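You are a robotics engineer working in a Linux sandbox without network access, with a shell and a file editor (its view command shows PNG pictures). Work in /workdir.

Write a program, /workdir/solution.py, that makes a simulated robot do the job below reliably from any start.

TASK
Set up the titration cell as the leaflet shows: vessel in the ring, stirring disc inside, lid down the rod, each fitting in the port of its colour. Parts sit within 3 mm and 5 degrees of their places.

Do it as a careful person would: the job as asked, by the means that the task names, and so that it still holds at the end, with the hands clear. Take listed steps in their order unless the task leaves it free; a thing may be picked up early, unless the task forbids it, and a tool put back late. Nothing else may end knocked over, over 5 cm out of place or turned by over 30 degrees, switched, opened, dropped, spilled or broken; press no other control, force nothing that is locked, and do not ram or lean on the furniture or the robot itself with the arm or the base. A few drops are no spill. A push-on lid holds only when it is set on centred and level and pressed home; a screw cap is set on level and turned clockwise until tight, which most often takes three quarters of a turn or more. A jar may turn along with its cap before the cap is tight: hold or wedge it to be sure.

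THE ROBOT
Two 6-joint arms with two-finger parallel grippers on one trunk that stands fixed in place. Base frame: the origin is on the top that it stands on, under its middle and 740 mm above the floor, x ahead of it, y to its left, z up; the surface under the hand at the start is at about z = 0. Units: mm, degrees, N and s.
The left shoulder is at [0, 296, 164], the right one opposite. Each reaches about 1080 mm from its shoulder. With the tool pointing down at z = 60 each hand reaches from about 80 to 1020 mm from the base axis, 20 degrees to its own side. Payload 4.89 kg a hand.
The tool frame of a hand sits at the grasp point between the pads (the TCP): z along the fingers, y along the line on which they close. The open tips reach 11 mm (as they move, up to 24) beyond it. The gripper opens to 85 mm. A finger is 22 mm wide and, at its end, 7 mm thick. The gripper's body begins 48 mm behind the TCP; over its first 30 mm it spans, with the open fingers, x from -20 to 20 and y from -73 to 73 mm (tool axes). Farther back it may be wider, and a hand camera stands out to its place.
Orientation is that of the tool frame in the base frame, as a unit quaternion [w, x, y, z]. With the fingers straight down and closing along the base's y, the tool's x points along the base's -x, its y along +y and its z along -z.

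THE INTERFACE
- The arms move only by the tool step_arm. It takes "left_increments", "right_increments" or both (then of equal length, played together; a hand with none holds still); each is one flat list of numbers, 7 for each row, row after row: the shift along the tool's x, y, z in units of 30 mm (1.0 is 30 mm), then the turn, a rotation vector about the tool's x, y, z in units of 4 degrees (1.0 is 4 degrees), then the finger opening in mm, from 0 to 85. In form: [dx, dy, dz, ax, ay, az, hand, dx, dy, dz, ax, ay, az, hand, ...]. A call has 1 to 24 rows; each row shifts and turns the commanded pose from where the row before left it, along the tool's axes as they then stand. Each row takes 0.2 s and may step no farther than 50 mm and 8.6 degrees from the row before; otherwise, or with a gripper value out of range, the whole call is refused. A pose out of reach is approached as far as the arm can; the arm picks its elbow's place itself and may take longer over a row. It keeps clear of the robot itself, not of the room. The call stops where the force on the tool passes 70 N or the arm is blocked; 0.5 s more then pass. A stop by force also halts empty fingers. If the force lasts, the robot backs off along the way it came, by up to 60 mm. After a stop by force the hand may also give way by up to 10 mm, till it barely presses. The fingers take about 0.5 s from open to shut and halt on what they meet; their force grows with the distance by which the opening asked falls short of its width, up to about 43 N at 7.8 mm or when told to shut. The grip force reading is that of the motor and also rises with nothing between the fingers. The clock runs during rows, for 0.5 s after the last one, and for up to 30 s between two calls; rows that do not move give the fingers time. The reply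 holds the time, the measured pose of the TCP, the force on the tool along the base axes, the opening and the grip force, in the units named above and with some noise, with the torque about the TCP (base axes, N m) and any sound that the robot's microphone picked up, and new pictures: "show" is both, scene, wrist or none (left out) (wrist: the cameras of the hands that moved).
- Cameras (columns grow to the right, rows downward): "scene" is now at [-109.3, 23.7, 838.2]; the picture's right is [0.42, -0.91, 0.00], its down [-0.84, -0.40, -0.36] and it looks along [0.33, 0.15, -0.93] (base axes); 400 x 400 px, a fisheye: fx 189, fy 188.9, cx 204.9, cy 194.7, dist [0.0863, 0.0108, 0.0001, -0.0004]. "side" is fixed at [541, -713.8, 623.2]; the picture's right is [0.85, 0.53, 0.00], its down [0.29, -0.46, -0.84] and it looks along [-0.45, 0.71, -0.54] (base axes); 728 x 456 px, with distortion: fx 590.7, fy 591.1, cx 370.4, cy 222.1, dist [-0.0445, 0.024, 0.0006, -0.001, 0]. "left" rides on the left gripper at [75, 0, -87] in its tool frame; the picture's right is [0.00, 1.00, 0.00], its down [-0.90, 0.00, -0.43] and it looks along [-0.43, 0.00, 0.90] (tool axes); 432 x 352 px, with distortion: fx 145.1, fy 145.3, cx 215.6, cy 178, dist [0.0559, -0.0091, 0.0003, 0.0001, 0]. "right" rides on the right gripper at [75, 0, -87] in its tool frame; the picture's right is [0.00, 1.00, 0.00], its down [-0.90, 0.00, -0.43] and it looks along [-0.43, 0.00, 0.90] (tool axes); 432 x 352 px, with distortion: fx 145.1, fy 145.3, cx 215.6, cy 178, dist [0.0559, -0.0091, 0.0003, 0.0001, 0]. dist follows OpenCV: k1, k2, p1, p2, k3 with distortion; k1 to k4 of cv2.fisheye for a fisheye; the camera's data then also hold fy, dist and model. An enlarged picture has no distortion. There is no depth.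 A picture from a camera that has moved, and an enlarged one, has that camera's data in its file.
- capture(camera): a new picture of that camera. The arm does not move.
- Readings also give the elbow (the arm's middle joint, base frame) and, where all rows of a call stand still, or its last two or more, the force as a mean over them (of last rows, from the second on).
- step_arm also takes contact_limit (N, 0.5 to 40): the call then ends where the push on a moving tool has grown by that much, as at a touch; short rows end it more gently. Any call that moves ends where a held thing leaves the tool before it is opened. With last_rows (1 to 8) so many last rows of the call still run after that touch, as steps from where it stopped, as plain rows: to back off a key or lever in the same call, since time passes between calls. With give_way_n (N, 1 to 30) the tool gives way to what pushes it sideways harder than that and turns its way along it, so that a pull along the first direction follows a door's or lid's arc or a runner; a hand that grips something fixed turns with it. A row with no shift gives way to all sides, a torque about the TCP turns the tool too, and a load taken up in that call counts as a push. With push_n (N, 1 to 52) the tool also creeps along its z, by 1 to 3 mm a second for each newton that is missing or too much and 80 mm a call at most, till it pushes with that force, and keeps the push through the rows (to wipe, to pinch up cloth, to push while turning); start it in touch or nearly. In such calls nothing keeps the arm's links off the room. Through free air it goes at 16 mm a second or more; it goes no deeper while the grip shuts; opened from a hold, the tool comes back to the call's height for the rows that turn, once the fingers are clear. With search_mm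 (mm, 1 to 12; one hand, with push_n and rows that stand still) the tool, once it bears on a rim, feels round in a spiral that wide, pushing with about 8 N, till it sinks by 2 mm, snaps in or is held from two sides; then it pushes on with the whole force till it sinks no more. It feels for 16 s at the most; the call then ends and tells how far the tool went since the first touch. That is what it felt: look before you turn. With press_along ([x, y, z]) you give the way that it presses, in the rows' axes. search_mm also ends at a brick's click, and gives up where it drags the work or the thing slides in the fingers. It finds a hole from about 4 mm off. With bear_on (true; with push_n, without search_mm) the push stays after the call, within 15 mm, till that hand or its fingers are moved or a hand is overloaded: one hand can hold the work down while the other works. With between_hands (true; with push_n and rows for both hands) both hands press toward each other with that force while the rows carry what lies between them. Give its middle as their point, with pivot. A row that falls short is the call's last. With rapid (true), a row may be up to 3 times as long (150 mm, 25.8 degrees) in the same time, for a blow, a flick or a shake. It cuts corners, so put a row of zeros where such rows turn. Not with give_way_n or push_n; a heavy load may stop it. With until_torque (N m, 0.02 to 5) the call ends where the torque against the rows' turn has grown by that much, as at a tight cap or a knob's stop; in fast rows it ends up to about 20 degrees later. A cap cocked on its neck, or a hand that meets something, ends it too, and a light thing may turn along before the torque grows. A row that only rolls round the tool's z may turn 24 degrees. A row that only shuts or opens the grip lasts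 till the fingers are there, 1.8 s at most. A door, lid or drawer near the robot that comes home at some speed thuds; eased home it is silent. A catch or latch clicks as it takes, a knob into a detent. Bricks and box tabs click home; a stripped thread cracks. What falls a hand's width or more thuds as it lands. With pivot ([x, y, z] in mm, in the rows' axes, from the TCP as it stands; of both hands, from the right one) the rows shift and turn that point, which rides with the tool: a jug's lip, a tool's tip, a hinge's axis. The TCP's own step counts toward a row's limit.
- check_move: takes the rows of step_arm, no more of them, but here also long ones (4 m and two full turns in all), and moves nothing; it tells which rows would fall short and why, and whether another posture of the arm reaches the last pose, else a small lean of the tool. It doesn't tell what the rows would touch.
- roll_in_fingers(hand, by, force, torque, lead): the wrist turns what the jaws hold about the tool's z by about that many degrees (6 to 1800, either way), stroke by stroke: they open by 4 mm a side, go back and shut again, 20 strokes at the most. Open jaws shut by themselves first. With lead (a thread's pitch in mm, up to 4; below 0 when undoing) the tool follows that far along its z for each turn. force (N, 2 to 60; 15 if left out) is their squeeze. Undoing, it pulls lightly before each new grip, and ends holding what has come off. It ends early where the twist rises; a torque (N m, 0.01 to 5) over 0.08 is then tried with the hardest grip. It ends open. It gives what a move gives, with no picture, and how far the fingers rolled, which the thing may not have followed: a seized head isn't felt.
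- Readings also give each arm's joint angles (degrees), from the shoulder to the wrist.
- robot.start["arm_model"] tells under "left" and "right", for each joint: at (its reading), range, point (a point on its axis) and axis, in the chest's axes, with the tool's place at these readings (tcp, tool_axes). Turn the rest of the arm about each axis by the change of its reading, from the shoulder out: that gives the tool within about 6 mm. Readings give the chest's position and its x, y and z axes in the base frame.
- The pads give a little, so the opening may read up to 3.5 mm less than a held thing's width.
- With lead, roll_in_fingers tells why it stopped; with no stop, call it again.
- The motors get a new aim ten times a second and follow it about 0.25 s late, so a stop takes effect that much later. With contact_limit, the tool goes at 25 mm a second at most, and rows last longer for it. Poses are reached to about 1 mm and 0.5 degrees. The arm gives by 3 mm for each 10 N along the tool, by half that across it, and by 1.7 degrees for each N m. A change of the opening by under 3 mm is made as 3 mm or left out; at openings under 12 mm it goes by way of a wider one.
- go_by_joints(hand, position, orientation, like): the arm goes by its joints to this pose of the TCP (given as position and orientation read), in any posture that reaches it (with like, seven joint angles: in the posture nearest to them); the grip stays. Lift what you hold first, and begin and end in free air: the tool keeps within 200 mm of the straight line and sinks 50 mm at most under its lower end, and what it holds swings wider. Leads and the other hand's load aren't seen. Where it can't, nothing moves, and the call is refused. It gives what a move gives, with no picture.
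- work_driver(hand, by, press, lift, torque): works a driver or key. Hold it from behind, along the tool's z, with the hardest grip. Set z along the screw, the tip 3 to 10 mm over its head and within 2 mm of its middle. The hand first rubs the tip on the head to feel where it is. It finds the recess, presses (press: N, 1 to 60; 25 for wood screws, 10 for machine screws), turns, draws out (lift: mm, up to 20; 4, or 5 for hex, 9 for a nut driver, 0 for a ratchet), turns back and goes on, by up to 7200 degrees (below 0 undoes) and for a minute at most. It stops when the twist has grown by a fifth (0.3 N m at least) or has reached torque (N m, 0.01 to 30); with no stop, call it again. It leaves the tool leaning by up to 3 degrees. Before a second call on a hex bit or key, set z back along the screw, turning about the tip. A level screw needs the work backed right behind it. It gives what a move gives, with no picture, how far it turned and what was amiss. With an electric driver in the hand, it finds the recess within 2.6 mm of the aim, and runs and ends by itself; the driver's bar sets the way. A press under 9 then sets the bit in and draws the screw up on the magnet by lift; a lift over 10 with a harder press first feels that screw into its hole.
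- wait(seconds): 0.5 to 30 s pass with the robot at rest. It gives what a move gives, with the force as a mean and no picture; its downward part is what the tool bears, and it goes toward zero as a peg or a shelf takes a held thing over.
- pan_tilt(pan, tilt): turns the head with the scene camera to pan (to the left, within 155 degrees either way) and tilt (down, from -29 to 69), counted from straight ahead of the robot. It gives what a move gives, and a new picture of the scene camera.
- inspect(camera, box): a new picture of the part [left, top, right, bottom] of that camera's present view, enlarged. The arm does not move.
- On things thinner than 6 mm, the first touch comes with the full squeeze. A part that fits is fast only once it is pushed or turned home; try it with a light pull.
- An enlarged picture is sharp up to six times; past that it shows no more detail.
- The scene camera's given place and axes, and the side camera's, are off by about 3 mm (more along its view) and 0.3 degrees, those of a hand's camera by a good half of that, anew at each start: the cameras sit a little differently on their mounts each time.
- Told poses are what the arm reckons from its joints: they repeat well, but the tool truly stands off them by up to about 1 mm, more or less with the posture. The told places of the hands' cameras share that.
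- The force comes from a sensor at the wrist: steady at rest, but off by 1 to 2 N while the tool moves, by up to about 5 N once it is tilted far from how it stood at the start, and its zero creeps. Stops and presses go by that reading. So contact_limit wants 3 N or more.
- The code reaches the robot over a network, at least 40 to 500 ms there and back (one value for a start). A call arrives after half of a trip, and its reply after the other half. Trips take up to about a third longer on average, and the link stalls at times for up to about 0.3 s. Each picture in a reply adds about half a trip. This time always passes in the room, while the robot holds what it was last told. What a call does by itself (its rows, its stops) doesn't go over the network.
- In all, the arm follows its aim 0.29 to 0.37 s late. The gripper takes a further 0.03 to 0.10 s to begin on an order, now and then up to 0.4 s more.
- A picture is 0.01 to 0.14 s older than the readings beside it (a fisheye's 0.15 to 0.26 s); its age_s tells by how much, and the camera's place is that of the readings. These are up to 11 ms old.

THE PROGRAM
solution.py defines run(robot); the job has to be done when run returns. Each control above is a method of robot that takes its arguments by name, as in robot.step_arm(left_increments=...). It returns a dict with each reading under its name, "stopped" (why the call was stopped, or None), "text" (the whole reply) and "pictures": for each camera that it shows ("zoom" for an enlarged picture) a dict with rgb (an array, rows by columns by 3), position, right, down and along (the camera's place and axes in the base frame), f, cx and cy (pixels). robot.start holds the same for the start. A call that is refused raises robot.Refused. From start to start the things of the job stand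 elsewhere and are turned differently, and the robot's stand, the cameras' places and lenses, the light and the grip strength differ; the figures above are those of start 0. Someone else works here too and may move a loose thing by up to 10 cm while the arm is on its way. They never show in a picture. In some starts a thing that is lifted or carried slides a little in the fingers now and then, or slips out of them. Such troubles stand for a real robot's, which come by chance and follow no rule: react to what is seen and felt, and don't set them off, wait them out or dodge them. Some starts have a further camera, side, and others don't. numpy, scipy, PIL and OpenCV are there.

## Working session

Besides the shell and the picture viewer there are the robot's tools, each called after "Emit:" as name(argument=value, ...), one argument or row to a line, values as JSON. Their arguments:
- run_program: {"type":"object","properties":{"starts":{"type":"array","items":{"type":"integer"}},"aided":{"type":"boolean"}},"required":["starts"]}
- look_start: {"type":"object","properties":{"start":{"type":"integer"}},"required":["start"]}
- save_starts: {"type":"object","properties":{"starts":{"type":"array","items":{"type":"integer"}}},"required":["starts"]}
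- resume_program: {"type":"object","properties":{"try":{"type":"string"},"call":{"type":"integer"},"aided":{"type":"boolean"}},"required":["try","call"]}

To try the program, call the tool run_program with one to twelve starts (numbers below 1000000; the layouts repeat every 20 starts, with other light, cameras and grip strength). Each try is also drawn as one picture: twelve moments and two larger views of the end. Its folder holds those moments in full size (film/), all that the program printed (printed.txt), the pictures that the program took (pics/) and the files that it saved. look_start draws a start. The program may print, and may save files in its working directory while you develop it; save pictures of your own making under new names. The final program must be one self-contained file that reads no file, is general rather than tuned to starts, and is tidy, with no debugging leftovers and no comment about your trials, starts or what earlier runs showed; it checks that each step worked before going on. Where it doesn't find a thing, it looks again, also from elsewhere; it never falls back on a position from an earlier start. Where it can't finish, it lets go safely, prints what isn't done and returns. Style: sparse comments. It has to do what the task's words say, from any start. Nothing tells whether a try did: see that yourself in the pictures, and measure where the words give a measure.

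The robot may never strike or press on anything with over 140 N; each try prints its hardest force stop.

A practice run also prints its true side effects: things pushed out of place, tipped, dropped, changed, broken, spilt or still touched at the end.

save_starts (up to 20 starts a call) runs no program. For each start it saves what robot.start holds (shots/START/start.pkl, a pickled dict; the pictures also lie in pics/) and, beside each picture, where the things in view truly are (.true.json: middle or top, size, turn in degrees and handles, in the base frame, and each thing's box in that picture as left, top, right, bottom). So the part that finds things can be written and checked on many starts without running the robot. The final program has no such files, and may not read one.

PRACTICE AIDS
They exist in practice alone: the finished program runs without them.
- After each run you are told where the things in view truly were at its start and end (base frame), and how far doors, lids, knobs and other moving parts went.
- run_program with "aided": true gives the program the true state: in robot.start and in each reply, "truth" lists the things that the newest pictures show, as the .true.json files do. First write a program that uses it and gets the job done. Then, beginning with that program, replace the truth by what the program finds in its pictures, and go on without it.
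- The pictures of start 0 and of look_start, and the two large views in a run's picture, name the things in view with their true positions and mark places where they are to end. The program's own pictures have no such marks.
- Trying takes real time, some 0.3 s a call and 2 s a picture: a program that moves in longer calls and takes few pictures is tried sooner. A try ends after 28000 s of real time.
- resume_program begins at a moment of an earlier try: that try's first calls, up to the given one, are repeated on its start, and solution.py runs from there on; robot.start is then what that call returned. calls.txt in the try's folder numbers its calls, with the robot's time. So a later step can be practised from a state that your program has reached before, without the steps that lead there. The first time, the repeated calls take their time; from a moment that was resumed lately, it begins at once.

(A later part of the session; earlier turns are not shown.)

```bash
cd /workdir && cat src/c_vision.py
```

```text
# ------------------------------------------------------------------ vision

HUES = {'red': (4, 16), 'yellow': (42, 14), 'green': (128, 30), 'teal': (187, 16),
        'blue': (221, 12), 'tray': (207, 22)}


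def camera_pose(picture):
    axes = np.array([picture[k] for k in ('right', 'down', 'along')], float)
    return pose(picture['position'], turn_of(axes.T))


class View:
    """An undistorted picture, with its camera and the hand and load in front of it."""

    def __init__(self, picture, arm):
        self.told = camera_pose(picture)
        self.camera = self.told @ arm.correction
        self.f = picture['f']
        self.centre = np.array([picture['cx'], picture['cy']])
        self.rgb = cv2.GaussianBlur(picture['rgb'].astype(np.float32), (0, 0), 0.8)
        self.white, self.tool, self.opening = arm.white, arm.tool, arm.opening
        self.load = (arm.part.shaded, arm.tool @ arm.held) if arm.part else None
        self.maps = {}

    def project(self, points):
        c = apply(inv(self.camera), points)
        return c[..., :2] / np.maximum(c[..., 2:], 1.0) * self.f + self.centre

    def inside(self, uv, margin=3):
        rows, columns = self.rgb.shape[:2]
        return ((uv > margin) & (uv < (columns - 1 - margin, rows - 1 - margin))).all(-1)

    def normals(self, points, tangents):
        t = unit(self.project(points + 0.05 * tangents) - self.project(points))
        return np.stack([t[..., 1], -t[..., 0]], -1)

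    def scale(self, T):
        return self.f / max(apply(inv(self.camera), T[:3, 3])[2], 1.0)

    def sample(self, name, uv, blur=0):
        blur = int(round(blur))
        if (name, blur) not in self.maps:
            image = self.maps.get((name, 0))
            if image is None:
                image = self.maps[name, 0] = self.make_map(name).astype(np.float32)
            if blur:
                self.maps[name, blur] = cv2.GaussianBlur(image, (0, 0), blur)
        return cv2.remap(self.maps[name, blur], uv.astype(np.float32), None, cv2.INTER_LINEAR)

    def make_map(self, name):
        if name == 'rgb':
            return self.rgb
        if name == 'edge':
            gx, gy = (cv2.Sobel(self.rgb, -1, i, 1 - i, scale=0.125) for i in (1, 0))
            xx, yy, xy = (gx * gx).sum(2), (gy * gy).sum(2), (gx * gy).sum(2)
            floor = 6 * np.median(xx + yy) + 3
            return np.dstack([xx - yy, 2 * xy]) / (xx + yy + floor)[..., None]
        rgb = self.rgb / self.white
        if name == 'light':
            return rgb.min(2) / np.percentile(rgb.max(2), 90)
        r, g, b = rgb.transpose(2, 0, 1)
        level = rgb.max(2) + 30
        if name == 'glass':
            return np.clip(((g - 0.45 * r - 0.55 * b) / level - 0.008) / 0.025, 0, 1)
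        u, v = r - (g + b) / 2, (g - b) * 0.866
        chroma = np.hypot(u, v) / level
        hue, width = HUES[name]
        off = np.abs(wrap(np.degrees(np.arctan2(v, u)) - hue))
        return np.clip(2 * (1 - off / width) + 0.5, 0, 1) * np.clip((chroma - 0.04) / 0.11, 0, 1)

    def past_hand(self, points):
        """Which points the hand does not hide."""
        back = inv(self.tool)
        start = apply(back, self.camera[:3, 3])
        way = apply(back, points) - start
        low, high = hand_boxes(self.opening)[:-1].transpose(1, 0, 2)
        a, b = ((side - start) / (way[:, None] + 1e-9) for side in (low, high))
        enter, leave = np.minimum(a, b).max(2), np.maximum(a, b).min(2)
        return ~((enter < leave) & (leave > 0) & (enter < 0.99)).any(1)

    def past_load(self, points):
        if not self.load:
            return np.ones(len(points), bool)
        shape, back = self.load[0], inv(self.load[1])
        return ~shape.hides(apply(back, points), apply(back, self.camera[:3, 3]))

    def outline(self, shape, T):
        """The points and tangents of the shape's edges that this view should show."""
        points, tangents = shape.outline(apply(inv(T), self.camera[:3, 3]))
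        points, tangents = apply(T, points), tangents @ T[:3, :3].T
        keep = self.past_hand(points)
        if self.load and self.load[0] is not shape:
            keep &= self.past_load(points)
        return points[keep], tangents[keep]

    def shows(self, shape, T):
        return len(self.outline(shape, T)[0]) > 0.3 * len(shape.edges)

    def edge_support(self, uv, normals, blur):
        e = self.sample('edge', uv, blur)
        nx, ny = normals[..., 0], normals[..., 1]
        return e[..., 0] * (nx * nx - ny * ny) + e[..., 1] * 2 * nx * ny

    def nearest_edges(self, uv, normals, reach):
        """Distance along each normal to the best edge, and how far to trust it."""
        t = np.arange(-2 * reach - 1, 2 * reach + 1.1, 0.5)
        profile = self.sample('rgb', uv[:, None] + t[:, None] * normals[:, None])
        slope = norm(profile[:, 2:] - profile[:, :-2], axis=2)
        a, b, c = slope[:, :-2], slope[:, 1:-1], slope[:, 2:]
        merit = np.sqrt(b) * ((b >= a) & (b >= c)) * np.exp(-0.5 * (t[2:-2] / reach) ** 2)
        k, i = np.arange(len(uv)), merit.argmax(1)
        a, b, c = a[k, i], b[k, i], c[k, i]
        offset = t[i + 2] + np.clip(0.25 * (a - c) / np.minimum(a - 2 * b + c, -1e-6), -0.5, 0.5)
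        trust = self.edge_support((uv + offset[:, None] * normals)[None], normals, 0)[0]
        valid = (merit[k, i] > 0) & self.inside(uv, 2 * reach + 2)
        return offset, valid * np.clip(trust, 0, 1) ** 2


def match(shape, T, views, turns=None, shifts=None, blur=0.0):
    """How well outline and paint agree with the views, for T moved in each of the given ways."""
    if turns is None:
        turns, shifts = np.eye(3)[None], np.zeros((1, 3))

    def pixels(view, points):
        return view.project(points @ turns.transpose(0, 2, 1) + shifts[:, None])

    def mean(samples, full):
        samples = np.hstack([np.zeros((len(shifts), 0))] + samples)
        return samples.sum(1) / max(samples.shape[1], 0.25 * full * len(views))

    edges, paint = [], np.zeros(len(shifts))
    for view in views:
        points, tangents = view.outline(shape, T)
        if len(points):
            edges.append(view.edge_support(pixels(view, points), view.normals(points, tangents),
                                           blur * view.scale(T)))
    for colour, spots, weight in shape.paint:
        spots = apply(T, spots)
        shown = [(view, spots[view.past_load(spots)]) for view in views]
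        paint += weight * mean([view.sample(colour, pixels(view, points), blur * view.scale(T) / 2)
                                for view, points in shown if len(points)], len(spots))
    return mean(edges, len(shape.edges)), paint


def motions(frame, deltas):
    """Shifts and turns (rows of six) along and about the axes of a frame, as rigid motions."""
    axes, pivot = frame[:3, :3], frame[:3, 3]
    turns = Rotation.from_rotvec(deltas[:, 3:] @ axes.T, degrees=True).as_matrix()
    return turns, pivot + deltas[:, :3] @ axes.T - turns @ pivot


def moved_by(T, frame, delta):
    return frame @ pose(delta[:3], delta[3:]) @ inv(frame) @ T


def search(shape, T, views, frame, spread, count=400, rounds=7):
    """Cross-entropy search for the best match around T."""
    random = np.random.default_rng(0)
    spread = np.array(spread, float)
    total, root = np.zeros(6), np.diag(spread)
    for _ in range(rounds):
        steps = random.standard_normal((count, 6)) @ root
        steps[0] = 0
        sigma = steps.std(0)
        blur = np.clip(0.3 * sigma[:3].max(), 0.2, 2.0)
        edge, paint = match(shape, T, views, *motions(frame, steps), blur=blur)
        far = (((total + steps) / (spread + 1e-6)) ** 2).sum(1)
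        best = steps[np.argsort(-(edge * (1 + blur) + 0.5 * paint - 0.002 * far))[:count // 25]]
        step = (best.mean(0) + best[0]) / 2
        T, total = moved_by(T, frame, step), total + step
        root = np.linalg.qr(np.vstack([(best - step) / np.sqrt(len(best)), 0.3 * root]), mode='r')
    return T


def refine(shape, T, views, frame, spread, start=None, mount=None):
    """Least-squares fit of the outline to the edges; with mount, of the camera's seat too."""
    prior = np.r_[np.array(spread, float), np.zeros(6) if mount is None else mount] + 1e-4
    total = np.zeros(12)
    if start is not None:
        gone = inv(frame) @ T @ inv(start) @ frame
        total[:6] = np.r_[gone[:3, 3], turn_of(gone)]
    wide = [] if mount is None else [9, 9, 7, 7, 5, 5, 4]
    for reach in wide + [3, 3, 2, 2, 1.5, 1.5, 1.2, 1.2]:
        H, g = np.diag(prior ** -2), -total / prior ** 2
        for view in views:
            points, tangents = view.outline(shape, T)
            if not len(points):
                continue
            uv, normals = view.project(points), view.normals(points, tangents)
            offset, weight = view.nearest_edges(uv, normals, reach)
            weight = weight / (1 + (2 * offset / reach) ** 2)
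            c = apply(inv(view.camera), points)
            pull = np.c_[normals, -(normals * c[:, :2]).sum(1) / c[:, 2]] * view.f / c[:, 2:]
            along = pull @ view.camera[:3, :3].T @ frame[:3, :3]
            about = np.radians(np.cross(apply(inv(frame), points), along))
            J = np.c_[along, about, -pull, -np.radians(np.cross(c, pull))]
            H += J.T @ (J * weight[:, None])
            g += J.T @ (offset * weight)
        step = np.linalg.solve(H, g)
        T, total = moved_by(T, frame, step[:6]), total + step
        if mount is not None:
            for view in views:
                view.camera = view.camera @ pose(step[6:9], step[9:])
    return T


def fit(shape, T, views, spread, frame=None):
    """The best pose near T and its grade. The spread is in the frame's axes."""
    if frame is None:
        frame = pose(apply(T, shape.middle))
    found = search(shape, T, views, frame, spread)
    found = refine(shape, found, views, frame, spread, start=T)
    return found, grade(shape, found, views)


def grade(shape, T, views):
    edge, paint = match(shape, T, views)
    return float(edge[0] * (np.clip(paint[0] / 0.7, 0, 1) if shape.paint else 1))


def candidates(shape, rests, views, allowed, keep=6):
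    """The best matches anywhere on the table, for a thing in one of its resting poses."""
    steps = np.arange(-24, 24, 3.0)
    shifts = np.array([(x, y, 0) for x in steps for y in steps])
    turns = np.tile(np.eye(3), (len(shifts), 1, 1))
    tiles = np.array([(x, y, 0) for x in range(60, 680, 48) for y in range(-640, 660, 48)], float)
    found = []
    for rest in rests:
        colour, spots, _ = shape.paint[0]
        key = apply(rest, spots[0]) + tiles[:, None] + shifts
        pixels = [view.project(key) for view in views]
        shown = np.array([view.inside(uv) for view, uv in zip(views, pixels)]).mean(2) > 0.3
        for i in np.flatnonzero(shown.sum(0) >= min(2, len(views))):
            seen = [(view, uv[i:i + 1]) for view, uv, ok in zip(views, pixels, shown[:, i]) if ok]
            if np.mean([v.sample(colour, uv, 1) for v, uv in seen], 0).max() < 0.45:
                continue
            T = pose(tiles[i]) @ rest
            edge, paint = match(shape, T, [view for view, _ in seen], turns, shifts, blur=1.5)
            value = (np.maximum(edge, 0) + 0.1) * paint * allowed(apply(T, shape.middle) + shifts)
            found.append((value.max(), pose(shifts[value.argmax()]) @ T))
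    chosen = []
    for value, T in sorted(found, key=lambda f: -f[0]):
        near = sum(norm(apply(T, shape.middle) - apply(U, shape.middle)) < 25 for U in chosen)
        if value > 0 and near < 2 and len(chosen) < keep:
            chosen.append(T)
    return chosen


def bright_spots(views, height, spared):
    """Places lighter than their surroundings, but for so many sixteenths of these; best first."""
    places = grid(np.arange(60, 600, 2.5), np.arange(-600, 600, 2.5), height)
    steps = circle(8, 0, 16)[:, :2].round().astype(int)
    total = count = 0
    for view in views:
        uv = view.project(places)
        light, shown = view.sample('light', uv, 1), view.inside(uv, 16)
        around = np.sort([np.roll(light, step, (0, 1)) for step in steps], 0)[-1 - spared]
        total, count = total + shown * np.tanh(3 * (light / (around + 0.01) - 1)), count + shown
    score = cv2.GaussianBlur(total / np.maximum(count, 2), (0, 0), 1.5)
    score, places = score[12:-12, 12:-12], places[12:-12, 12:-12]
    peaks = (score > 0.2) & (score == cv2.dilate(score, np.ones((15, 15))))
    return places[peaks][np.argsort(-score[peaks])]


def on_tray(place, reach, step, views, margin=0):
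    """Points on the tray's top round a place, with so much bare tray about each."""
    steps = np.arange(-reach, reach + 1, step)
    points = grid(place[0] + steps, place[1] + steps, TRAY_TOP).reshape(-1, 3)
    about = points[:, None] + np.vstack([circle(margin, 0, 12), circle(margin / 2, 0, 6)])
    seen = np.max([view.sample('tray', view.project(about), 1) for view in views], 0)
    return points[seen.min(1) > 0.35]


def best_fit(shape, guesses, views, spread):
    return max((fit(shape, T, views, spread) for T in guesses), key=lambda found: found[1])


def showing(views, point):
    return [view for view in views if view.inside(view.project(point), 12)] or views


def best_heading(shape, T, views):
    turned = [T @ spin(angle) for angle in range(0, 360, 2)]
    return max(turned, key=lambda T: np.dot((1, 0.25), match(shape, T, views, blur=0.7))[0])
```

```bash
cd /workdir && cat src/d_arm.py
```

```text
# -------------------------------------------------------------------- arms

DOWN = pitch(180)
ROLL_LIMIT = 160
YIELD_PER_NEWTON = 0.3
LENS_PLACE = (75, 0, -87)
WRIST_ASIDE = 133
FAR_SHOULDER = (30, -340)   # where the parked right arm is in the left one's way
BLIND_SWING = 12    # how far outward an arm may turn without knowing what stands by its foot
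FINEST = 4          # pixels to the mm; the models are not finer than that


def clearance(tool, opening, points):
    """The least distance between the hand and the points."""
    low, high = hand_boxes(opening).transpose(1, 0, 2)
    local = apply(inv(tool), points)[:, None]
    outside = np.maximum(low - local, local - high)
    return (norm(np.maximum(outside, 0), axis=2) + np.minimum(outside.max(2), 0)).min(initial=99)


def lowest_of_hand(tool, opening):
    return tool[2, 3] + (hand_boxes(opening) * tool[2, :3]).min(1).sum(1).min()


class Arm:
    """An arm with its gripper and camera. aim is the pose commanded, tool the one measured.

    While it holds a part, held is that part's pose in the tool frame.
    """

    def __init__(self, robot, side):
        self.robot, self.side = robot, side
        self.sign = 1 if side == 'left' else -1
        self.foot = np.array(robot.start['arm_model'][side]['point'][0][:2])
        self.read(robot.start)
        self.aim, self.grip = self.tool, 85.0
        self.lens = robot.start['pictures'][side]
        self.mount = inv(self.tool) @ camera_pose(self.lens)
        self.correction, self.white = np.eye(4), np.ones(3, np.float32)
        self.offsets, self.swing_limit = [], BLIND_SWING
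        self.part = self.held = None

    def read(self, reply):
        w, x, y, z = reply[self.side + '_orientation']
        self.tool = pose(reply[self.side + '_position'],
                         Rotation.from_quat([x, y, z, w]).as_rotvec(degrees=True))
        self.opening = reply[self.side + '_opening']
        self.force = np.array(reply[self.side + '_wrist_force'])

    def wrist_offset(self, T):
        return apply(T, (0, 0, -242))[:2] - self.foot

    def swing_at(self, T):
        """How far the arm is turned outward on its foot with the tool at T."""
        x, y = self.wrist_offset(T)
        aside = np.arcsin(min(1, WRIST_ASIDE / np.hypot(x, y)))
        return np.degrees(self.sign * np.arctan2(y, x) + aside)

    def roll_at(self, T):
        """The last joint's angle with the tool at T."""
        axis = np.cross(T[:3, 2], spin(self.sign * self.swing_at(T))[:3, 1])
        return np.degrees(np.arctan2(-self.sign * axis @ T[:3, 1], -axis @ T[:3, 0]))

    def mind(self, points):
        """Limits the swing so that the shoulder, which juts out inward, stays off the points."""
        x, y = (points[:, :2] - self.foot).T
        girth = np.sqrt(80 ** 2 - np.clip(164 - points[:, 2], 0, 80) ** 2)
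        away = np.maximum(np.hypot(x, y), 81)
        limits = 90 + np.degrees(self.sign * np.arctan2(y, x) - np.arcsin(girth / away))
        in_sweep = (girth > 0) & (away < np.hypot(220, girth))
        self.swing_limit = max(BLIND_SWING, limits[in_sweep].min(initial=90) - 2)

    def eased(self, T):
        """T, shifted as far as it takes to keep off both shoulders and within the swing's limit."""
        apart = T[:2, 3] - np.multiply(FAR_SHOULDER, (1, self.sign))
        T = pose((*unit(apart) * max(0, 250 - norm(apart)), 0)) @ T
        inward = -self.sign * spin(self.sign * self.swing_limit)[:2, 1]
        offset = self.wrist_offset(T)
        wrist = offset + inward * max(0, WRIST_ASIDE - inward @ offset)
        return pose((*wrist * max(1, 220 / norm(wrist)) - offset, 0)) @ T

    def upright(self, place, roll):
        """Fingers down at about this place, with the last joint at about this angle."""
        T = self.eased(pose(place) @ DOWN)
        return T @ spin(self.sign * (self.roll_at(T) - roll))

    def path(self, start, goal, pace, turn_pace=8.3):
        """Poses along a straight line, rolling the way round that the last joint allows."""
        shift = goal[:3, 3] - start[:3, 3]
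        swing = unit(np.cross(start[:3, 2], goal[:3, 2])) * angle_between(start[:3, 2], goal[:3, 2])

        def on_the_way(share, twist):
            T = pose(turn=share * swing) @ start @ spin(share * twist)
            T[:3, 3] = start[:3, 3] + share * shift
            return T

        unrolled = on_the_way(1, 0)
        twist = heading_of(inv(unrolled) @ goal)
        roll = self.roll_at(start)
        roll += wrap(self.roll_at(unrolled) - roll) - self.sign * twist
        if abs(roll) > 180:
            twist += 360 * self.sign * np.sign(roll)
        count = 1 + int(max(norm(shift) / pace, np.hypot(twist, norm(swing)) / turn_pace))
        return [on_the_way(i / count, twist) for i in range(count + 1)]

    def rows(self, start, goal, *paces):
        poses = self.path(start, goal, *paces)
        steps = [inv(a) @ b for a, b in zip(poses, poses[1:])]
        return [[*step[:3, 3] / 30, *turn_of(step) / 4, self.grip] for step in steps]

    def increments(self, rows):
        return {self.side + '_increments': [float(value) for row in rows for value in row]}

    def play(self, rows, **options):
        for first in range(0, len(rows), 24):
            reply = self.robot.step_arm(**self.increments(rows[first:first + 24]), **options)
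            self.read(reply)
            if reply['stopped']:
                break
        return reply['stopped']

    def rest(self, count):
        return [[0] * 6 + [self.grip]] * count

    def reaches(self, *poses):
        path = (self.aim,) + poses
        rows = [row for a, b in zip(path, path[1:]) for row in self.rows(a, b, 200, 60)]
        return 'every row is in reach' in self.robot.check_move(**self.increments(rows))['text']

    def go(self, goal, pace=40, touch=None):
        """Moves to the goal. With touch (N) it stops at a contact, and tells whether it did."""
        options = {'contact_limit': touch} if touch else {}
        for _ in range(2):
            stopped = self.play(self.rows(self.aim, goal, pace) + self.rest(1), **options)
            miss = inv(goal) @ self.tool
            arrived = not stopped and norm(miss[:3, 3]) < 4 and norm(turn_of(miss)) < 3
            loaded = not stopped and norm(self.force) > 6
            if loaded:
                self.aim = goal
            elif arrived:
                self.aim = goal @ pose(0.3 * miss[:3, 3], 0.3 * turn_of(miss))
            else:
                self.aim = self.tool
            self.check_load()
            if arrived or (touch and (stopped or loaded)):
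                return not arrived
            if stopped or loaded:
                break
        raise Trouble(f'the {self.side} arm did not get where it was going')

    def rock(self, motion, dwell=0):
        """Gives the load a motion in its own frame, in three rows, and takes it straight back."""
        far = self.aim @ self.held @ motion @ inv(self.held)
        paces = 50, norm(turn_of(motion)) / 2.5
        there, back = self.rows(self.aim, far, *paces), self.rows(far, self.aim, *paces)
        if self.play(there + self.rest(dwell) + back + self.rest(2)):
            self.aim = self.tool
            self.check_load()
            raise Trouble(f'the {self.side} arm was stopped')

    def press(self, force, search=0):
        """Pushes straight down, feeling round for a hole if asked to, and eases off again."""
        options = {'search_mm': search} if search else {}
        self.play(self.rest(5), push_n=force, press_along=(-self.tool[2, :3]).tolist(), **options)
        self.aim = self.tool
        if not search:
            self.aim = rise(-YIELD_PER_NEWTON * force) @ self.tool
            self.go(self.tool)
        self.check_load()

        self.grip = float(opening)
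        self.play(self.rest(2))

    def take(self, part, T):
        self.set_grip(part.width + 5)
        held = inv(self.tool) @ T
        held[1, 3] = 0
        self.set_grip(0)
        if abs(self.opening - part.width + 0.7) > 3:
            self.set_grip(part.gape)
            raise Trouble('the fingers did not close on it')
        self.part, self.held = part, held

    def release(self, opening):
        self.part = self.held = None
        self.set_grip(opening)

    def check_load(self):
        if self.part and self.opening < self.part.width - 5:
            self.release(self.part.gape)
            raise Trouble('it slipped out of the fingers')

    def lowest(self, T):
        """The height of the lowest point of hand and load with the tool at T."""
        load = apply(T @ self.held, self.part.shape.skin)[:, 2] if self.part else []
        return min([lowest_of_hand(T, 0), *load])

    def picture(self, points):
        """An enlarged picture that shows these points."""
        lens = self.lens
        c = apply(inv(self.tool @ self.mount), points)
        rays = np.clip(c / np.maximum(c[:, 2:], 1.0), -1.5, 1.5)
        rays[:, 2] = 1
        matrix = np.array([[lens['f'], 0, lens['cx']], [0, lens['f'], lens['cy']], [0, 0, 1]])
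        uv = cv2.projectPoints(rays, np.zeros(3), np.zeros(3), matrix, lens['dist'])[0][:, 0]
        size = np.array(lens['rgb'].shape[1::-1])
        zoom = min(6, FINEST * c[:, 2].mean() / lens['f'])
        margin = np.maximum(10, (size / zoom - np.ptp(uv, axis=0)) / 2)
        low = np.clip(uv.min(0) - margin, 0, size - 40)
        high = np.clip(uv.max(0) + margin, low + 40, size)
        box = [int(value) for value in (*low, *high)]
        picture = self.robot.inspect(camera=self.side, box=box)['pictures']['zoom']
        # The told places of camera and tool differ by a steady offset; the tool's counts.
        self.offsets.append(picture['position'] - apply(self.tool, LENS_PLACE))
        return dict(picture, position=picture['position'] - np.median(self.offsets, 0))

    def view(self, shape, T):
        return View(self.picture(apply(T, shape.skin)), self)
```

```bash
cd /workdir && sed -n 1,420p src/e_job.py
```

```text
# --------------------------------------------------------------------- job

SEEN = 0.4          # the grade from which a fit counts as a sighting
DISC_SEEN = 0.55    # the same for the disc, whose few edges fit many things
HIGH = 330          # the hand's height for looking round, well over the leaflet
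STANDOFF = 45
TOUCH = 5
STEEPEST = 24       # the most that the vessel is tipped
RACK_BELOW = np.vstack([circle(22, z, 12) for z in range(-70, -5, 12)])
LEANS = (0, 5, -5, 10, -10, 20, -20, 30, -30, 40, -40, 45, -45)
DISC_ATTITUDES = [spin(a) @ pitch(tilt) @ rise(-5)
                  for tilt, step in ((0, 360), (18, 60), (36, 30), (54, 24), (72, 20), (90, 20))
                  for a in range(0, 360, step)]


def resting_poses(part, fallen):
    """The ways a part may stand, or else lie, as poses about the origin."""
    if part is LID:
        return [rise(20 if fallen else 26) @ spin(a) @ pose((0, ROD, 0)) for a in range(0, 360, 15)]
    if fallen:
        return [spin(a) @ rise(part.width / 2 + 2) @ pitch(90) @ rise(-part.shape.middle[2])
                for a in range(0, 360, 20)]
    return [rise(RACK_TOP if part in FITTINGS else 6)]


def in_rack(part, T):
    return part in FITTINGS and tilt_of(T) < 20


def visible_shape(part, T):
    if part is DISC:
        return part.shaded
    return part.socketed if in_rack(part, T) else part.shape


def spread_of(part, T):
    """How far a rough sighting may be off."""
    return (3, 3, 1, 1, 1, 0) if in_rack(part, T) else (4, 4, 4, 8, 8, 6)


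def fit_disc(middle, views):
    """Tries every attitude; a tilt has to fit clearly better than lying flat."""
    shape = DISC.shaded
    guesses = [pose(middle) @ T for T in DISC_ATTITUDES]
    T, value = best_fit(shape, guesses, views, (2, 2, 3, 5, 5, 5))
    flat = fit(shape, pose(apply(T, shape.middle) - shape.middle), views, (2, 2, 3, 0, 0, 0))
    return flat if flat[1] > value - 0.05 else (T, value)


def settled(part, T):
    """T without what the fit cannot tell: a slight tilt, and a round part's turn."""
    middle, axis = apply(T, part.shape.middle), T[:3, 2]
    if part is DISC and axis[2] < 0:
        axis = -axis
    tilt = angle_between(UP, axis)
    if tilt < 4:
        tilt = 0
    heading = heading_of(T) if part is LID else 0
    return pose(middle, unit(np.cross(UP, axis)) * tilt) @ spin(heading) @ pose(-part.shape.middle)


def ways_to_hold(part, tilt):
    """Poses of the part in the tool frame, each with a cost."""
    if part is LID:
        turns = {side + off: abs(off) / 10 + (side == 90)
                 for side in (90, 270) for off in (0, 15, -15, 30, -30)}
    else:
        turns = dict.fromkeys(range(0, 360, 15), 0)
    steep = part is DISC and tilt > 0
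    for turn, cost in turns.items():
        for lean in LEANS + ((60, -60, 75, -75, 90, -90) if steep else ()):
            for shift in (0, 5, -5) if part is DISC else (0,):
                yield (pose((shift, 0, 0)) @ inv(part.hold(turn, lean)),
                       cost + min(abs(lean), 45) / 8 + abs(shift) / 5)


def lean_of(held):
    """How far the disc leans in the fingers, whichever face is up."""
    return wrap(2 * np.degrees(np.arctan2(held[0, 2], held[2, 2]))) / 2


def askew(part, held):
    """Whether this is the disc, held so that the fingers would not fit into the vessel."""
    return part is DISC and (abs(lean_of(held)) > 6 or abs(apply(held, DISC.shape.middle)[0]) > 2.5)


def tipping(way, angle):
    """Tips the vessel about the disc's level, so that its floor slopes down this way."""
    return rise(9) @ pose(turn=angle * unit(np.cross(UP, way))) @ rise(-9)


def disc_in(vessel, shape, views):
    """Where the disc lies flat in the vessel, relative to the middle of its floor, or None."""
    vessel = fit(VESSEL.shaded, vessel, views, (0.6, 0.6, 0.6, 0, 0, 0))[0]
    floor = vessel @ inv(VESSEL.seat) @ DISC.seat
    guesses = [floor] + [floor @ pose(place) for place in circle(11, 0, 6)]
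    T, value = best_fit(shape, guesses, views, (4, 4, 1, 0, 0, 0))
    return inv(floor) @ T if value > DISC_SEEN else None


def kept_off(tool, openings, floor, tray):
    """The tool's pose, raised until the fingers clear the floor and the tray."""
    tool = rise(max(0, floor + 2 - min(lowest_of_hand(tool, gap) for gap in openings))) @ tool
    while min(clearance(tool, gap, tray) for gap in openings) < 1.5:
        tool = rise(1) @ tool
    return tool


class Job:
    """Keeps what is known of the scene: the cell's pose, and sightings of the loose parts."""

    def __init__(self, robot):
        self.left, self.right = Arm(robot, 'left'), Arm(robot, 'right')
        self.refused = robot.Refused
        self.active, self.ready = None, []
        self.cell, self.seated = None, []
        self.sightings, self.homes, self.blocked = {}, {}, []
        self.disc_inside, self.coaxings, self.faults = False, 0, []
        self.ceiling = ROD_TOP + 15

    # ------------------------------------------------------------ moving

    def above(self, arm, T):
        """T, raised until hand and load pass over everything on the table."""
        return rise(max(0, self.ceiling - arm.lowest(T))) @ T

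    def travel(self, arm, goal):
        lifted = self.above(arm, arm.aim)
        if lifted[2, 3] > arm.aim[2, 3] + 2:
            arm.go(lifted, 25)
        goal = self.above(arm, goal)
        tightest = max(arm.path(arm.aim, goal, 30), key=lambda T: norm(arm.eased(T) - T))
        if norm(arm.eased(tightest) - tightest) > 10:
            arm.go(self.above(arm, arm.eased(tightest)))
        arm.go(goal)

    def approach(self, arm, goal):
        self.travel(arm, goal)
        if arm.go(goal, 5, TOUCH):
            raise Trouble('something is in the way')

    def park(self, arm):
        self.travel(arm, pose((540, 385 * arm.sign, 450)) @ DOWN)

    def use(self, arm):
        """Gives the table to this arm; the first time, it calibrates and looks over its side."""
        if self.active is not arm:
            self.park(self.right if arm is self.left else self.left)
            self.active = arm
        if arm not in self.ready:
            self.travel(arm, pose((330, 130 * arm.sign, HIGH)) @ DOWN)
            table = np.median(arm.picture(circle(240, 0, 12, 290, 130 * arm.sign))['rgb'], (0, 1))
            arm.white = (table / table.mean()).astype(np.float32)
            self.calibrate(arm)
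            self.take_stock(arm)
            self.ready.append(arm)
        return arm

    # ------------------------------------------------------------ seeing

    def survey(self, arm, lanes, x=330):
        arm.swing_limit, views = BLIND_SWING, []
        for y in lanes:
            self.travel(arm, arm.eased(pose((x, y * arm.sign, HIGH)) @ DOWN))
            views.append(View(arm.picture(circle(240, 0, 12, x - 40, y * arm.sign)), arm))
        return views

    def look(self, arm, shape, T, roll=0, back=0, aside=80, height=HIGH):
        """Two enlarged views of a thing, from either side."""
        over = arm.upright((*apply(T, shape.middle)[:2], height), roll)
        stations = [over @ pose((-back, side, 0)) for side in (aside, -aside)]
        shift = max((arm.eased(S)[:3, 3] - S[:3, 3] for S in stations), key=norm)
        views = []
        for station in stations:
            self.travel(arm, arm.eased(pose(shift) @ station))
            views.append(arm.view(shape, T))
        return views

    def cell_shape(self, painted=False):
        """What shows best of the cell: the stand, or once it is on, the lid."""
        shapes = [part.shape.shifted(part.seat[:3, 3]) for part in self.seated if part is not DISC]
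        shapes = shapes[1:] if LID in self.seated else [STAND] + shapes
        return Shape(sum((s.walls for s in shapes), []), sum((s.rings for s in shapes), []),
                     shapes[0].paint if painted else [], shapes[0].middle)

    def cell_guesses(self, arm):
        """Where to look for the cell: where last seen, then wherever a survey shows it."""
        if self.cell is not None:
            yield self.cell
        shape = self.cell_shape(painted=True)
        rests = [spin(a) for a in range(0, 360, 20)]
        for x in (330, 300, 220, 430):
            views = self.survey(arm, (140, 0, -140) if x == 330 else (210, 80, -50, -180), x)
            found = [(None, 0)]
            for T in candidates(shape, rests, views, lambda places: 1, keep=4):
                seen = showing(views, apply(T, shape.middle))
                T = fit(shape, T, seen, (3, 3, 2, 0, 0, 8))[0]
                found.append(fit(shape, best_heading(shape, T, seen), seen, (1, 1, 2, 0, 0, 3)))
            T, value = max(found, key=lambda f: f[1])
            if value > SEEN:
                yield pose((*T[:2, 3], 0)) @ spin(heading_of(T))
        raise Trouble('the stand is not to be found')

    def find_cell(self, arm, roll=0, back=55, aside=60, hiders=()):
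        shape = self.cell_shape().behind(hiders)
        for guess in self.cell_guesses(arm):
            views = self.look(arm, shape, guess, roll, back, aside, height=0)
            T, value = fit(shape, guess, views, (3, 3, 0, 0, 0, 3))
            grades = [grade(shape, T, [view]) for view in views if view.shows(shape, T)]
            if value > SEEN and min(grades, default=value) > 0.8 * SEEN:
                self.cell = T
                return views

    def calibrate(self, arm):
        """Finds how the camera sits on the hand, from views all round the cell."""
        shape = self.cell_shape()
        for guess in self.cell_guesses(arm):
            views = []
            for roll, height in ((-135, 200), (-45, 250), (45, 200), (135, 250)):
                self.travel(arm, arm.upright(guess[:3, 3] + height * UP, roll))
                views.append(arm.view(shape, guess))
            fits = [fit(shape, guess, [view], (5, 5, 4, 0, 0, 3))[0] for view in views]
            place = np.mean([T[:3, 3] for T in fits], 0) * (1, 1, 0)
            turn = np.median([heading_of(inv(guess) @ T) for T in fits])
            shift = np.mean([(place - T[:3, 3]) @ view.camera[:3, :3]
                             for T, view in zip(fits, views)], 0)
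            for view in views:
                view.camera = view.camera @ pose(shift)
            T = refine(shape, pose(place) @ spin(heading_of(guess) + turn), views, pose(place),
                       (3, 3, 0, 0, 0, 3), mount=(2, 2, 2, 0.3, 0.3, 0.3))
            if min(grade(shape, T, [view]) for view in views) > SEEN:
                self.cell, arm.correction = T, inv(views[0].told) @ views[0].camera
                return

    def scan(self, part, views, fallen):
        """The likeliest poses of a loose part in the views of a survey."""
        def allowed(places):
            return norm(places[:, :2] - self.cell[:2, 3], axis=1) > 50

        if part is DISC:
            return [pose(place) @ rise(-5) for place in bright_spots(views, 11, 4 * fallen)[:4]]
        rests = resting_poses(part, fallen)
        shape = visible_shape(part, rests[0])
        found = [fit(shape, T, showing(views, apply(T, shape.middle)), spread_of(part, T))
                 for T in candidates(shape, rests, views, allowed)]
        poses = []
        for T, value in sorted(found, key=lambda f: -f[1]):
            if value > 0.1 and all(norm(apply(T, shape.middle) - apply(U, shape.middle)) > 15
                                   for U in poses):
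                poses.append(T)
        return poses[:2]

    def take_stock(self, arm):
        """Surveys the arm's own side for the loose parts that belong there."""
        views = self.survey(arm, (-10, 110, 230, 350))
        for part in PARTS:
            if part not in self.seated and self.arm_for(part) is arm:
                self.sightings[part] = self.scan(part, views, fallen=False)
        return views

    def arm_for(self, part, y=0):
        """The arm on the part's usual side, unless it lies well over on the other."""
        return self.left if y > (100 if part in FITTINGS else -100) else self.right

    def part_guesses(self, part):
        """Where to look for a part: where last seen, then in ever wider surveys."""
        usual = self.arm_for(part)
        if usual not in self.ready:
            self.use(usual)
        yield from self.sightings[part]
        views = self.take_stock(self.use(usual))
        yield from self.sightings[part]
        yield from self.scan(part, views, fallen=True)
        across = (460, 320, 190, 60, -70, -200)
        other = self.left if usual is self.right else self.right
        for arm, x, lanes in ((usual, 260, across), (usual, 430, across), (other, 330, across[:4])):
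            views = self.survey(self.use(arm), lanes, x)
            for fallen in (False, True):
                yield from self.scan(part, views, fallen)
        raise Trouble('it is not to be found')

    def locate(self, part):
        """Finds a loose part, with the arm that is to take it."""
        for guess in self.part_guesses(part):
            shape = visible_shape(part, guess)
            middle = apply(guess, shape.middle)
            arm = self.use(self.arm_for(part, middle[1]))
            arm.mind(self.obstacles([]))
            views = self.look(arm, shape, guess)
            if part is DISC:
                T, value = fit_disc(middle, views)
            else:
                T, value = fit(shape, guess, views, spread_of(part, guess))
            if value > (DISC_SEEN if part is DISC else SEEN):
                self.sightings[part] = [settled(part, T)]
                return arm, views

    def sight_load(self, arm):
        """Measures how the part sits in the fingers, in case it has slid."""
        part = arm.part
        views = [arm.view(part.shaded, arm.tool @ arm.held)]
        T = arm.tool @ arm.held
        frame = T @ rise(part.pinch) @ spin(np.degrees(np.arctan2(-arm.held[1, 0], arm.held[1, 1])))
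        tilt, turn = 0 if part is DISC else 6, 4 if part is LID else 0
        best = fit(part.shaded, T, views, (0.4, 0, 0.4, 0, 0.3, 0), frame)[1]
        # One view tells little about depth, so a freer fit has to be clearly better.
        for across, margin in ((0.3, 0.05 if part is LID else 0.12), (3, 0.15)):
            slid, value = fit(part.shaded, T, views, (across, 0, 4, 0, tilt, turn), frame)
            if value > max(best + margin, SEEN):
                best, arm.held = value, inv(arm.tool) @ slid
        return views

    def offset_from_seat(self, arm, part):
        """Where the part is seen, relative to its seat; None if it is not seen there."""
        own = part.shape.shifted(part.seat[:3, 3])
        back, aside = (75, 22) if part is DISC else (55, 60)
        roll = np.clip(arm.roll_at(arm.aim), -120, 120)
        views = self.find_cell(arm, roll, back, aside, own.walls)
        if part is DISC:
            return disc_in(self.cell @ VESSEL.seat, DISC.shape, views)
        seat = self.cell @ part.seat
        others = self.cell_shape().shifted(-part.seat[:3, 3]).walls
        shape = (part.socketed if part in FITTINGS else part.shape).behind(others)
        T, value = best_fit(shape, [seat, seat @ rise(9)], views, (2, 2, 4, 2, 2, 2))
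        return inv(seat) @ T if value > SEEN else None

    # ---------------------------------------------------------- planning

    def obstacles(self, without, near=None):
        clouds = [apply(self.cell, np.vstack([STAND_BASE, STAND.skin]))] + self.blocked
        clouds += [apply(T, RACK_BELOW) for part, T in self.homes.items() if in_rack(part, T)]
        for part in PARTS:
            if part in self.seated and part not in without:
                clouds.append(apply(self.cell @ part.seat, part.shape.skin))
            elif part not in without:
                clouds += [apply(T, part.shape.skin) for T in self.sightings.get(part, [])[:1]]
        points = np.vstack(clouds)
        return points if near is None else points[norm(points - near, axis=1) < 200]

    def strain(self, arm, tool):
        """A cost for an awkward posture; infinite for one that the arm cannot take."""
        roll, tilt = abs(arm.roll_at(tool)), angle_between(tool[:3, 2], -UP)
        wrist_height = apply(tool, (0, 0, -242))[2]
        nearest = np.interp(wrist_height, (272, 317, 442), (252, 228, 195))
        cramp = nearest - norm(arm.wrist_offset(tool))
        if roll > ROLL_LIMIT or tilt > 52 or cramp > 25 or arm.swing_at(tool) > arm.swing_limit:
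            return np.inf
        return roll / 100 + tilt / 40 + max(0, cramp + 5) / 4

    def seat_pose(self, part, held, turn):
        """The tool's pose with the part at its seat, or as near as the finger tips allow."""
        tool = self.cell @ part.seat @ rise(part.drop) @ spin(turn) @ inv(held)
        floor = LID_TOP + 1 if part in FITTINGS else 0
        return rise(max(0, floor - lowest_of_hand(tool, part.width))) @ tool

    def seat_turns(self, arm, part, held):
        """The turns about the seat's axis that leave the hand room, best first."""
        points = self.obstacles([part, VESSEL, LID], apply(self.cell, part.seat[:3, 3]))
        opening, options = part.width + part.slack, []
        for turn in [0] if part is LID else range(0, 360, 15):
            tool = self.seat_pose(part, held, turn)
            room = min(clearance(rise(up) @ tool, opening, points) for up in (0, 20))
            cost = self.strain(arm, tool) + max(0, 8 - room)
            if room > 0.5 and np.isfinite(cost):
                options.append((cost, turn))
        return [turn for _, turn in sorted(options)]

    def plan_grasp(self, arm, part, tray):
        T = self.sightings[part][0]
        skin = apply(T, part.shape.skin)
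        points = np.vstack([self.obstacles([part], T[:3, 3]), skin])
        floor = T[2, 3] if in_rack(part, T) else max(skin[:, 2].min(), 0)
        options = []
        for held, cost in ways_to_hold(part, tilt_of(T)):
            tool = T @ inv(held)
            if np.isinf(self.strain(arm, tool)):
                continue
            tool = kept_off(tool, (part.width, part.gape), floor, tray)
            tool = tool @ pose((0, (inv(tool) @ T)[1, 3], 0))
            held = inv(tool) @ T
            bite = part.bite(held)
            room = min(clearance(tool @ rise(-back), part.gape, points) for back in (0, 20, 40))
            if bite > 3 and room > 1:
                cost += self.strain(arm, tool) + 0.8 * max(0, 7 - bite) + max(0, 7 - room)
                options.append((cost + 12 * askew(part, held), tool))
        for _, tool in sorted(options, key=lambda option: option[0])[:60]:
            before = tool @ rise(-STANDOFF)
            if part is DISC or self.seat_turns(arm, part, inv(tool) @ T):
                if arm.reaches(self.above(arm, before), before, tool):
                    return tool
        raise Trouble('there is no way to take hold of it')

    def plan_tipping(self, arm):
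        """A hold on the seated vessel that lets the camera look in, and a lift to tip it freely."""
        seat = self.cell @ VESSEL.seat
        points = self.obstacles([VESSEL], seat[:3, 3])
        options = []
        for turn, lift in itertools.product(range(0, 360, 15), (32, 52, 72)):
            hold = VESSEL.hold(turn, 25)
            tools = [seat @ hold @ rise(-back) for back in (STANDOFF, 20, 0)]
            tipped = [rise(lift) @ seat @ tipping(way, STEEPEST) @ hold for way in circle(1, 0, 8)]
            room = min([clearance(T, VESSEL.gape, points) for T in tools]
                       + [clearance(T, VESSEL.width, points) for T in tipped])
            cost = max(self.strain(arm, T) for T in tools + tipped) + lift / 40
            if room > 5 and np.isfinite(cost):
                options.append((cost, lift, tools, tipped))
        for _, lift, tools, tipped in sorted(options, key=lambda option: option[0]):
            if arm.reaches(self.above(arm, tools[0]), *tools, *tipped):
                return tools[-1], lift
        raise Trouble('there is no way to tip the vessel')

    # ---------------------------------------------------------- handling

    def pick(self, part):
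        arm, views = self.locate(part)
        T = self.sightings[part][0]
        tool = self.plan_grasp(arm, part, on_tray(T[:3, 3], 60, 3, views))
        shape, held = visible_shape(part, T), inv(tool) @ T
        arm.grip = part.gape
        self.approach(arm, tool @ rise(-STANDOFF))
```

```bash
cd /workdir && sed -n '421,$p' src/e_job.py
```

```text
        view = arm.view(shape, T)
        if fit(shape, T, [view], (1.5, 1.5, 1, 2, 2, 1))[1] < 0.8 * SEEN:
            raise Trouble('it has been moved')
        T = fit(shape, T, views + [view], (1, 1, 1, 0, 0, 0))[0]
        if arm.go(T @ inv(held), 4, TOUCH):
            tips = [(0, y * (part.gape / 2 + 4), finger_reach(part.gape)) for y in (-1, 1)]
            arm.go(arm.tool @ rise(-1.5), touch=TOUCH)
            if part.bite(inv(arm.tool) @ T) < 3:
                self.blocked.append(apply(arm.tool, tips))
                arm.go(arm.aim @ rise(-STANDOFF), 10)
                raise Trouble('a finger met something')
        self.sightings[part] = []
        arm.take(part, T)
        self.sightings[part], self.blocked = [T], []
        self.homes.setdefault(part, T)
        arm.go(rise(part.entry + 8 if in_rack(part, T) else 25) @ arm.aim, 10)

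    def set_down(self, arm, goal):
        """Lowers the hand to about the goal, till it or its load bears, and lets go."""
        part = arm.part
        self.approach(arm, rise(12) @ goal)
        arm.go(rise(-10) @ goal, 2, TOUCH)
        arm.go(rise(0.5) @ arm.tool)
        self.sightings[part] = [arm.tool @ arm.held]
        arm.release(part.gape)
        arm.go(arm.aim @ rise(-STANDOFF), 10)

    def free_spot(self, arm):
        """A bare place on the tray from which the disc can be taken with the fingers upright."""
        home = self.homes[VESSEL][:3, 3]
        views = self.survey(arm, arm.sign * home[1] - np.array([120, 0]))
        spots, points = on_tray(home, 200, 10, views, margin=28), self.obstacles([DISC])
        arm.mind(points)
        if not len(spots):
            raise Trouble('there is no room to lay it flat')
        room = norm(spots[:, None, :2] - points[:, :2], axis=2).min(1)
        cramp = np.maximum(0, 265 - norm(spots[:, :2] - arm.foot, axis=1))
        return spots[np.argmax(np.minimum(room, 80) - 3 * cramp)]

    def lay_flat(self, arm):
        """Lays a disc that is held askew on the tray, to be taken afresh."""
        spot, lean = self.free_spot(arm), lean_of(arm.held)
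        points = self.obstacles([DISC], spot)
        options = []
        for heading in range(0, 360, 15):
            tool = spin(heading) @ DOWN @ pitch(-np.clip(lean, -42, 42))
            tool = pose((*spot[:2] - apply(tool @ arm.held, DISC.shape.middle)[:2], 0)) @ tool
            tool = rise(spot[2] - arm.lowest(tool)) @ tool
            room = min(clearance(rise(up) @ tool, DISC.gape, points) for up in (0, 25, 50))
            cost = self.strain(arm, tool) + max(0, 15 - room)
            if room > 1 and np.isfinite(cost):
                options.append((cost, tool))
        for _, tool in sorted(options, key=lambda option: option[0]):
            if arm.reaches(self.above(arm, tool), tool):
                return self.set_down(arm, tool)
        raise Trouble('there is no room to lay it flat')

    def lower(self, arm, part, goal):
        """Lowers the part until it bears; tells how far it stayed above its seat."""
        if part is DISC:
            arm.go(goal, 2, TOUCH)
        elif arm.go(rise(1.5) @ goal, 2, 14):
            if part is PLUG:
                arm.press(25)
        elif not arm.go(rise(-7) @ goal, 1, 4):
            raise Trouble('its seat is not under it')
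        return arm.tool[2, 3] - goal[2, 3]

    def insert(self, arm, part):
        self.travel(arm, arm.upright(arm.aim[:3, 3], np.clip(arm.roll_at(arm.aim), -150, 150)))
        self.sight_load(arm)
        if askew(part, arm.held):
            return self.lay_flat(arm)
        turns = self.seat_turns(arm, part, arm.held)
        roll = arm.roll_at(self.seat_pose(part, arm.held, turns[0])) if turns else 0
        self.find_cell(arm, np.clip(roll, -135, 135))
        for turn in self.seat_turns(arm, part, arm.held):
            goal = self.seat_pose(part, arm.held, turn)
            if arm.reaches(self.above(arm, goal), goal):
                break
        else:
            self.put_back(arm)
            raise Trouble('it could not be brought to its seat as it was held')
        hover = rise(part.entry - part.drop + 7)
        self.approach(arm, hover @ goal)
        self.sight_load(arm)
        shape = self.cell_shape()
        view = arm.view(shape, self.cell)
        if view.shows(shape, self.cell):
            if fit(shape, self.cell, [view], (1.5, 1.5, 0, 0, 0, 1))[1] < 0.7 * SEEN:
                raise Trouble('the stand has been moved')
            self.cell = fit(shape, self.cell, [view], (0.6, 0.6, 0, 0, 0, 0.3))[0]
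        goal = self.seat_pose(part, arm.held, turn)
        arm.go(hover @ goal, 2, TOUCH)
        self.seat_load(arm, goal)

    def seat_load(self, arm, goal):
        """Lowers the load into its seat, feeling for it if need be, and lets go."""
        part = arm.part
        near_enough = {DISC: 10, LID: 4, PLUG: 10}.get(part, 7)
        searches = [] if part is DISC else [0, 4]
        while self.lower(arm, part, goal) > near_enough:
            if not searches:
                raise Trouble('it does not go into its seat')
            arm.press(8, searches.pop(0))
            goal[:2, 3] = arm.tool[:2, 3]
        self.ceiling = max(self.ceiling, part.seat[2, 3] + part.top + 15)
        arm.release(part.width + part.slack)
        if part is DISC:
            self.shed_disc(arm)
            self.disc_inside = True
        arm.go(arm.aim @ rise(-35), 8)

    def shed_disc(self, arm):
        """Draws the fingers in from the vessel's wall, and feels that the disc has left them."""
        for _ in range(4):
            arm.set_grip(15)
            if arm.opening < 18:
                return
            arm.go(rise(7) @ arm.aim, 4)
            arm.set_grip(DISC.width + DISC.slack)

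    def centre_disc(self, arm):
        """Lifts the vessel, coaxes the disc to the middle of its floor, and sets it back."""
        tool, lift = self.plan_tipping(arm)
        arm.grip = VESSEL.gape
        self.approach(arm, tool @ rise(-STANDOFF))
        if arm.go(tool, 4, TOUCH):
            raise Trouble('a finger met the vessel')
        arm.take(VESSEL, self.cell @ VESSEL.seat)
        self.seated.remove(VESSEL)
        arm.go(rise(lift) @ arm.aim, 10)
        self.coax_disc(arm)
        goal = self.cell @ VESSEL.seat @ inv(arm.held)
        arm.go(rise(VESSEL.entry + 7) @ goal, 4, TOUCH)
        self.seat_load(arm, goal)

    def coax_disc(self, arm):
        """Tips the vessel in short pulses, each steeper or flatter as the last slide tells."""
        angle, last = 15, None
        for count in range(40):
            views = self.sight_load(arm)
            offset = disc_in(arm.tool @ arm.held, DISC.shaded, views)
            if offset is None:
                # Standing on its edge, it topples when it is made to run against the wall.
                arm.rock(tipping(spin(137 * count)[:3, 0], STEEPEST), dwell=3)
                angle, last = 15, None
                continue
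            place = offset[:2, 3]
            if norm(place) < 1:
                return
            slide = 2 if last is None else np.clip((last - place) @ unit(last), 0, 5)
            angle = np.clip(angle + min(0.85 * norm(place), 3) - slide, 10, STEEPEST)
            arm.rock(tipping((*-place, 0), angle))
            last = place

    def put_back(self, arm):
        self.set_down(arm, self.sightings[arm.part][0] @ inv(arm.held))

    def press_home(self, arm, part, height):
        """Presses on the top of a fitting with the shut fingers."""
        top = apply(self.cell @ part.seat, (part.top + finger_reach(0)) * UP)
        points = self.obstacles([part, VESSEL, LID], top)
        tools = [arm.upright(top, roll) for roll in range(-150, 151, 15)]
        tool = max(tools, key=lambda T: min(clearance(T, 0, points), 12) - self.strain(arm, T))
        arm.grip = 0.0
        self.approach(arm, rise(height + 8) @ tool)
        arm.go(rise(-5) @ tool, 2, TOUCH)
        arm.press(45 if part is PLUG else 20)
        arm.go(rise(30) @ arm.aim, 10)
        arm.set_grip(60)

    def confirm(self, arm, part, offset):
        """Whether the part is in its seat; a fitting that stands proud is pressed home."""
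        centred = norm(offset[:2, 3]) < 3.5 and tilt_of(offset) < 6
        if centred and part in FITTINGS and (part is PLUG or offset[2, 3] > 2):
            self.press_home(arm, part, offset[2, 3])
            offset = self.offset_from_seat(arm, part)
            if offset is None or offset[2, 3] > 3:
                raise Trouble('it does not go home')
        self.sightings[part] = [self.cell @ part.seat @ offset]
        return centred and offset[2, 3] < 3

    def settle_disc(self, arm, offset):
        """The disc falls the last of its way and may bounce aside; then it is brought back."""
        if offset is None or norm(offset[:2, 3]) > 2:
            self.coaxings += 1
            if self.coaxings <= 3:
                return self.centre_disc(arm)
            self.faults.append('centring the stirring disc')
        self.seated.append(DISC)

    def advance(self, arm, part):
        """Does whichever stage is due for this part."""
        if arm.part:
            return self.insert(arm, part)
        offset = self.offset_from_seat(arm, part) if part in self.homes else None
        if part is DISC and (offset is not None or self.disc_inside):
            self.settle_disc(arm, offset)
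        elif offset is not None and self.confirm(arm, part, offset):
            self.seated.append(part)
        else:
            self.disc_inside = False
            self.pick(part)

    def assemble(self):
        for arm in (self.left, self.right):
            arm.go(rise(max(0, HIGH - arm.aim[2, 3])) @ arm.aim)
        self.use(self.left)
        stages = dict.fromkeys(PARTS, 0)
        while len(self.seated) < len(PARTS) and max(stages.values()) < 20:
            part = PARTS[len(self.seated)]
            stages[part] += 1
            try:
                self.advance(self.active, part)
            except (Trouble, self.refused) as trouble:
                print(f'{part.name}: {trouble}')

    def withdraw(self, arm):
        if arm.part:
            self.put_back(arm)
        self.park(arm)


def run(robot):
    job = Job(robot)
    for stage in (job.assemble, lambda: job.withdraw(job.left), lambda: job.withdraw(job.right)):
        try:
            stage()
        except (Trouble, robot.Refused) as trouble:
            print(trouble)
    missing = job.faults + [part.name for part in PARTS if part not in job.seated]
    print('Not done: ' + ', '.join(missing) if missing else 'The cell is set up.')
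```

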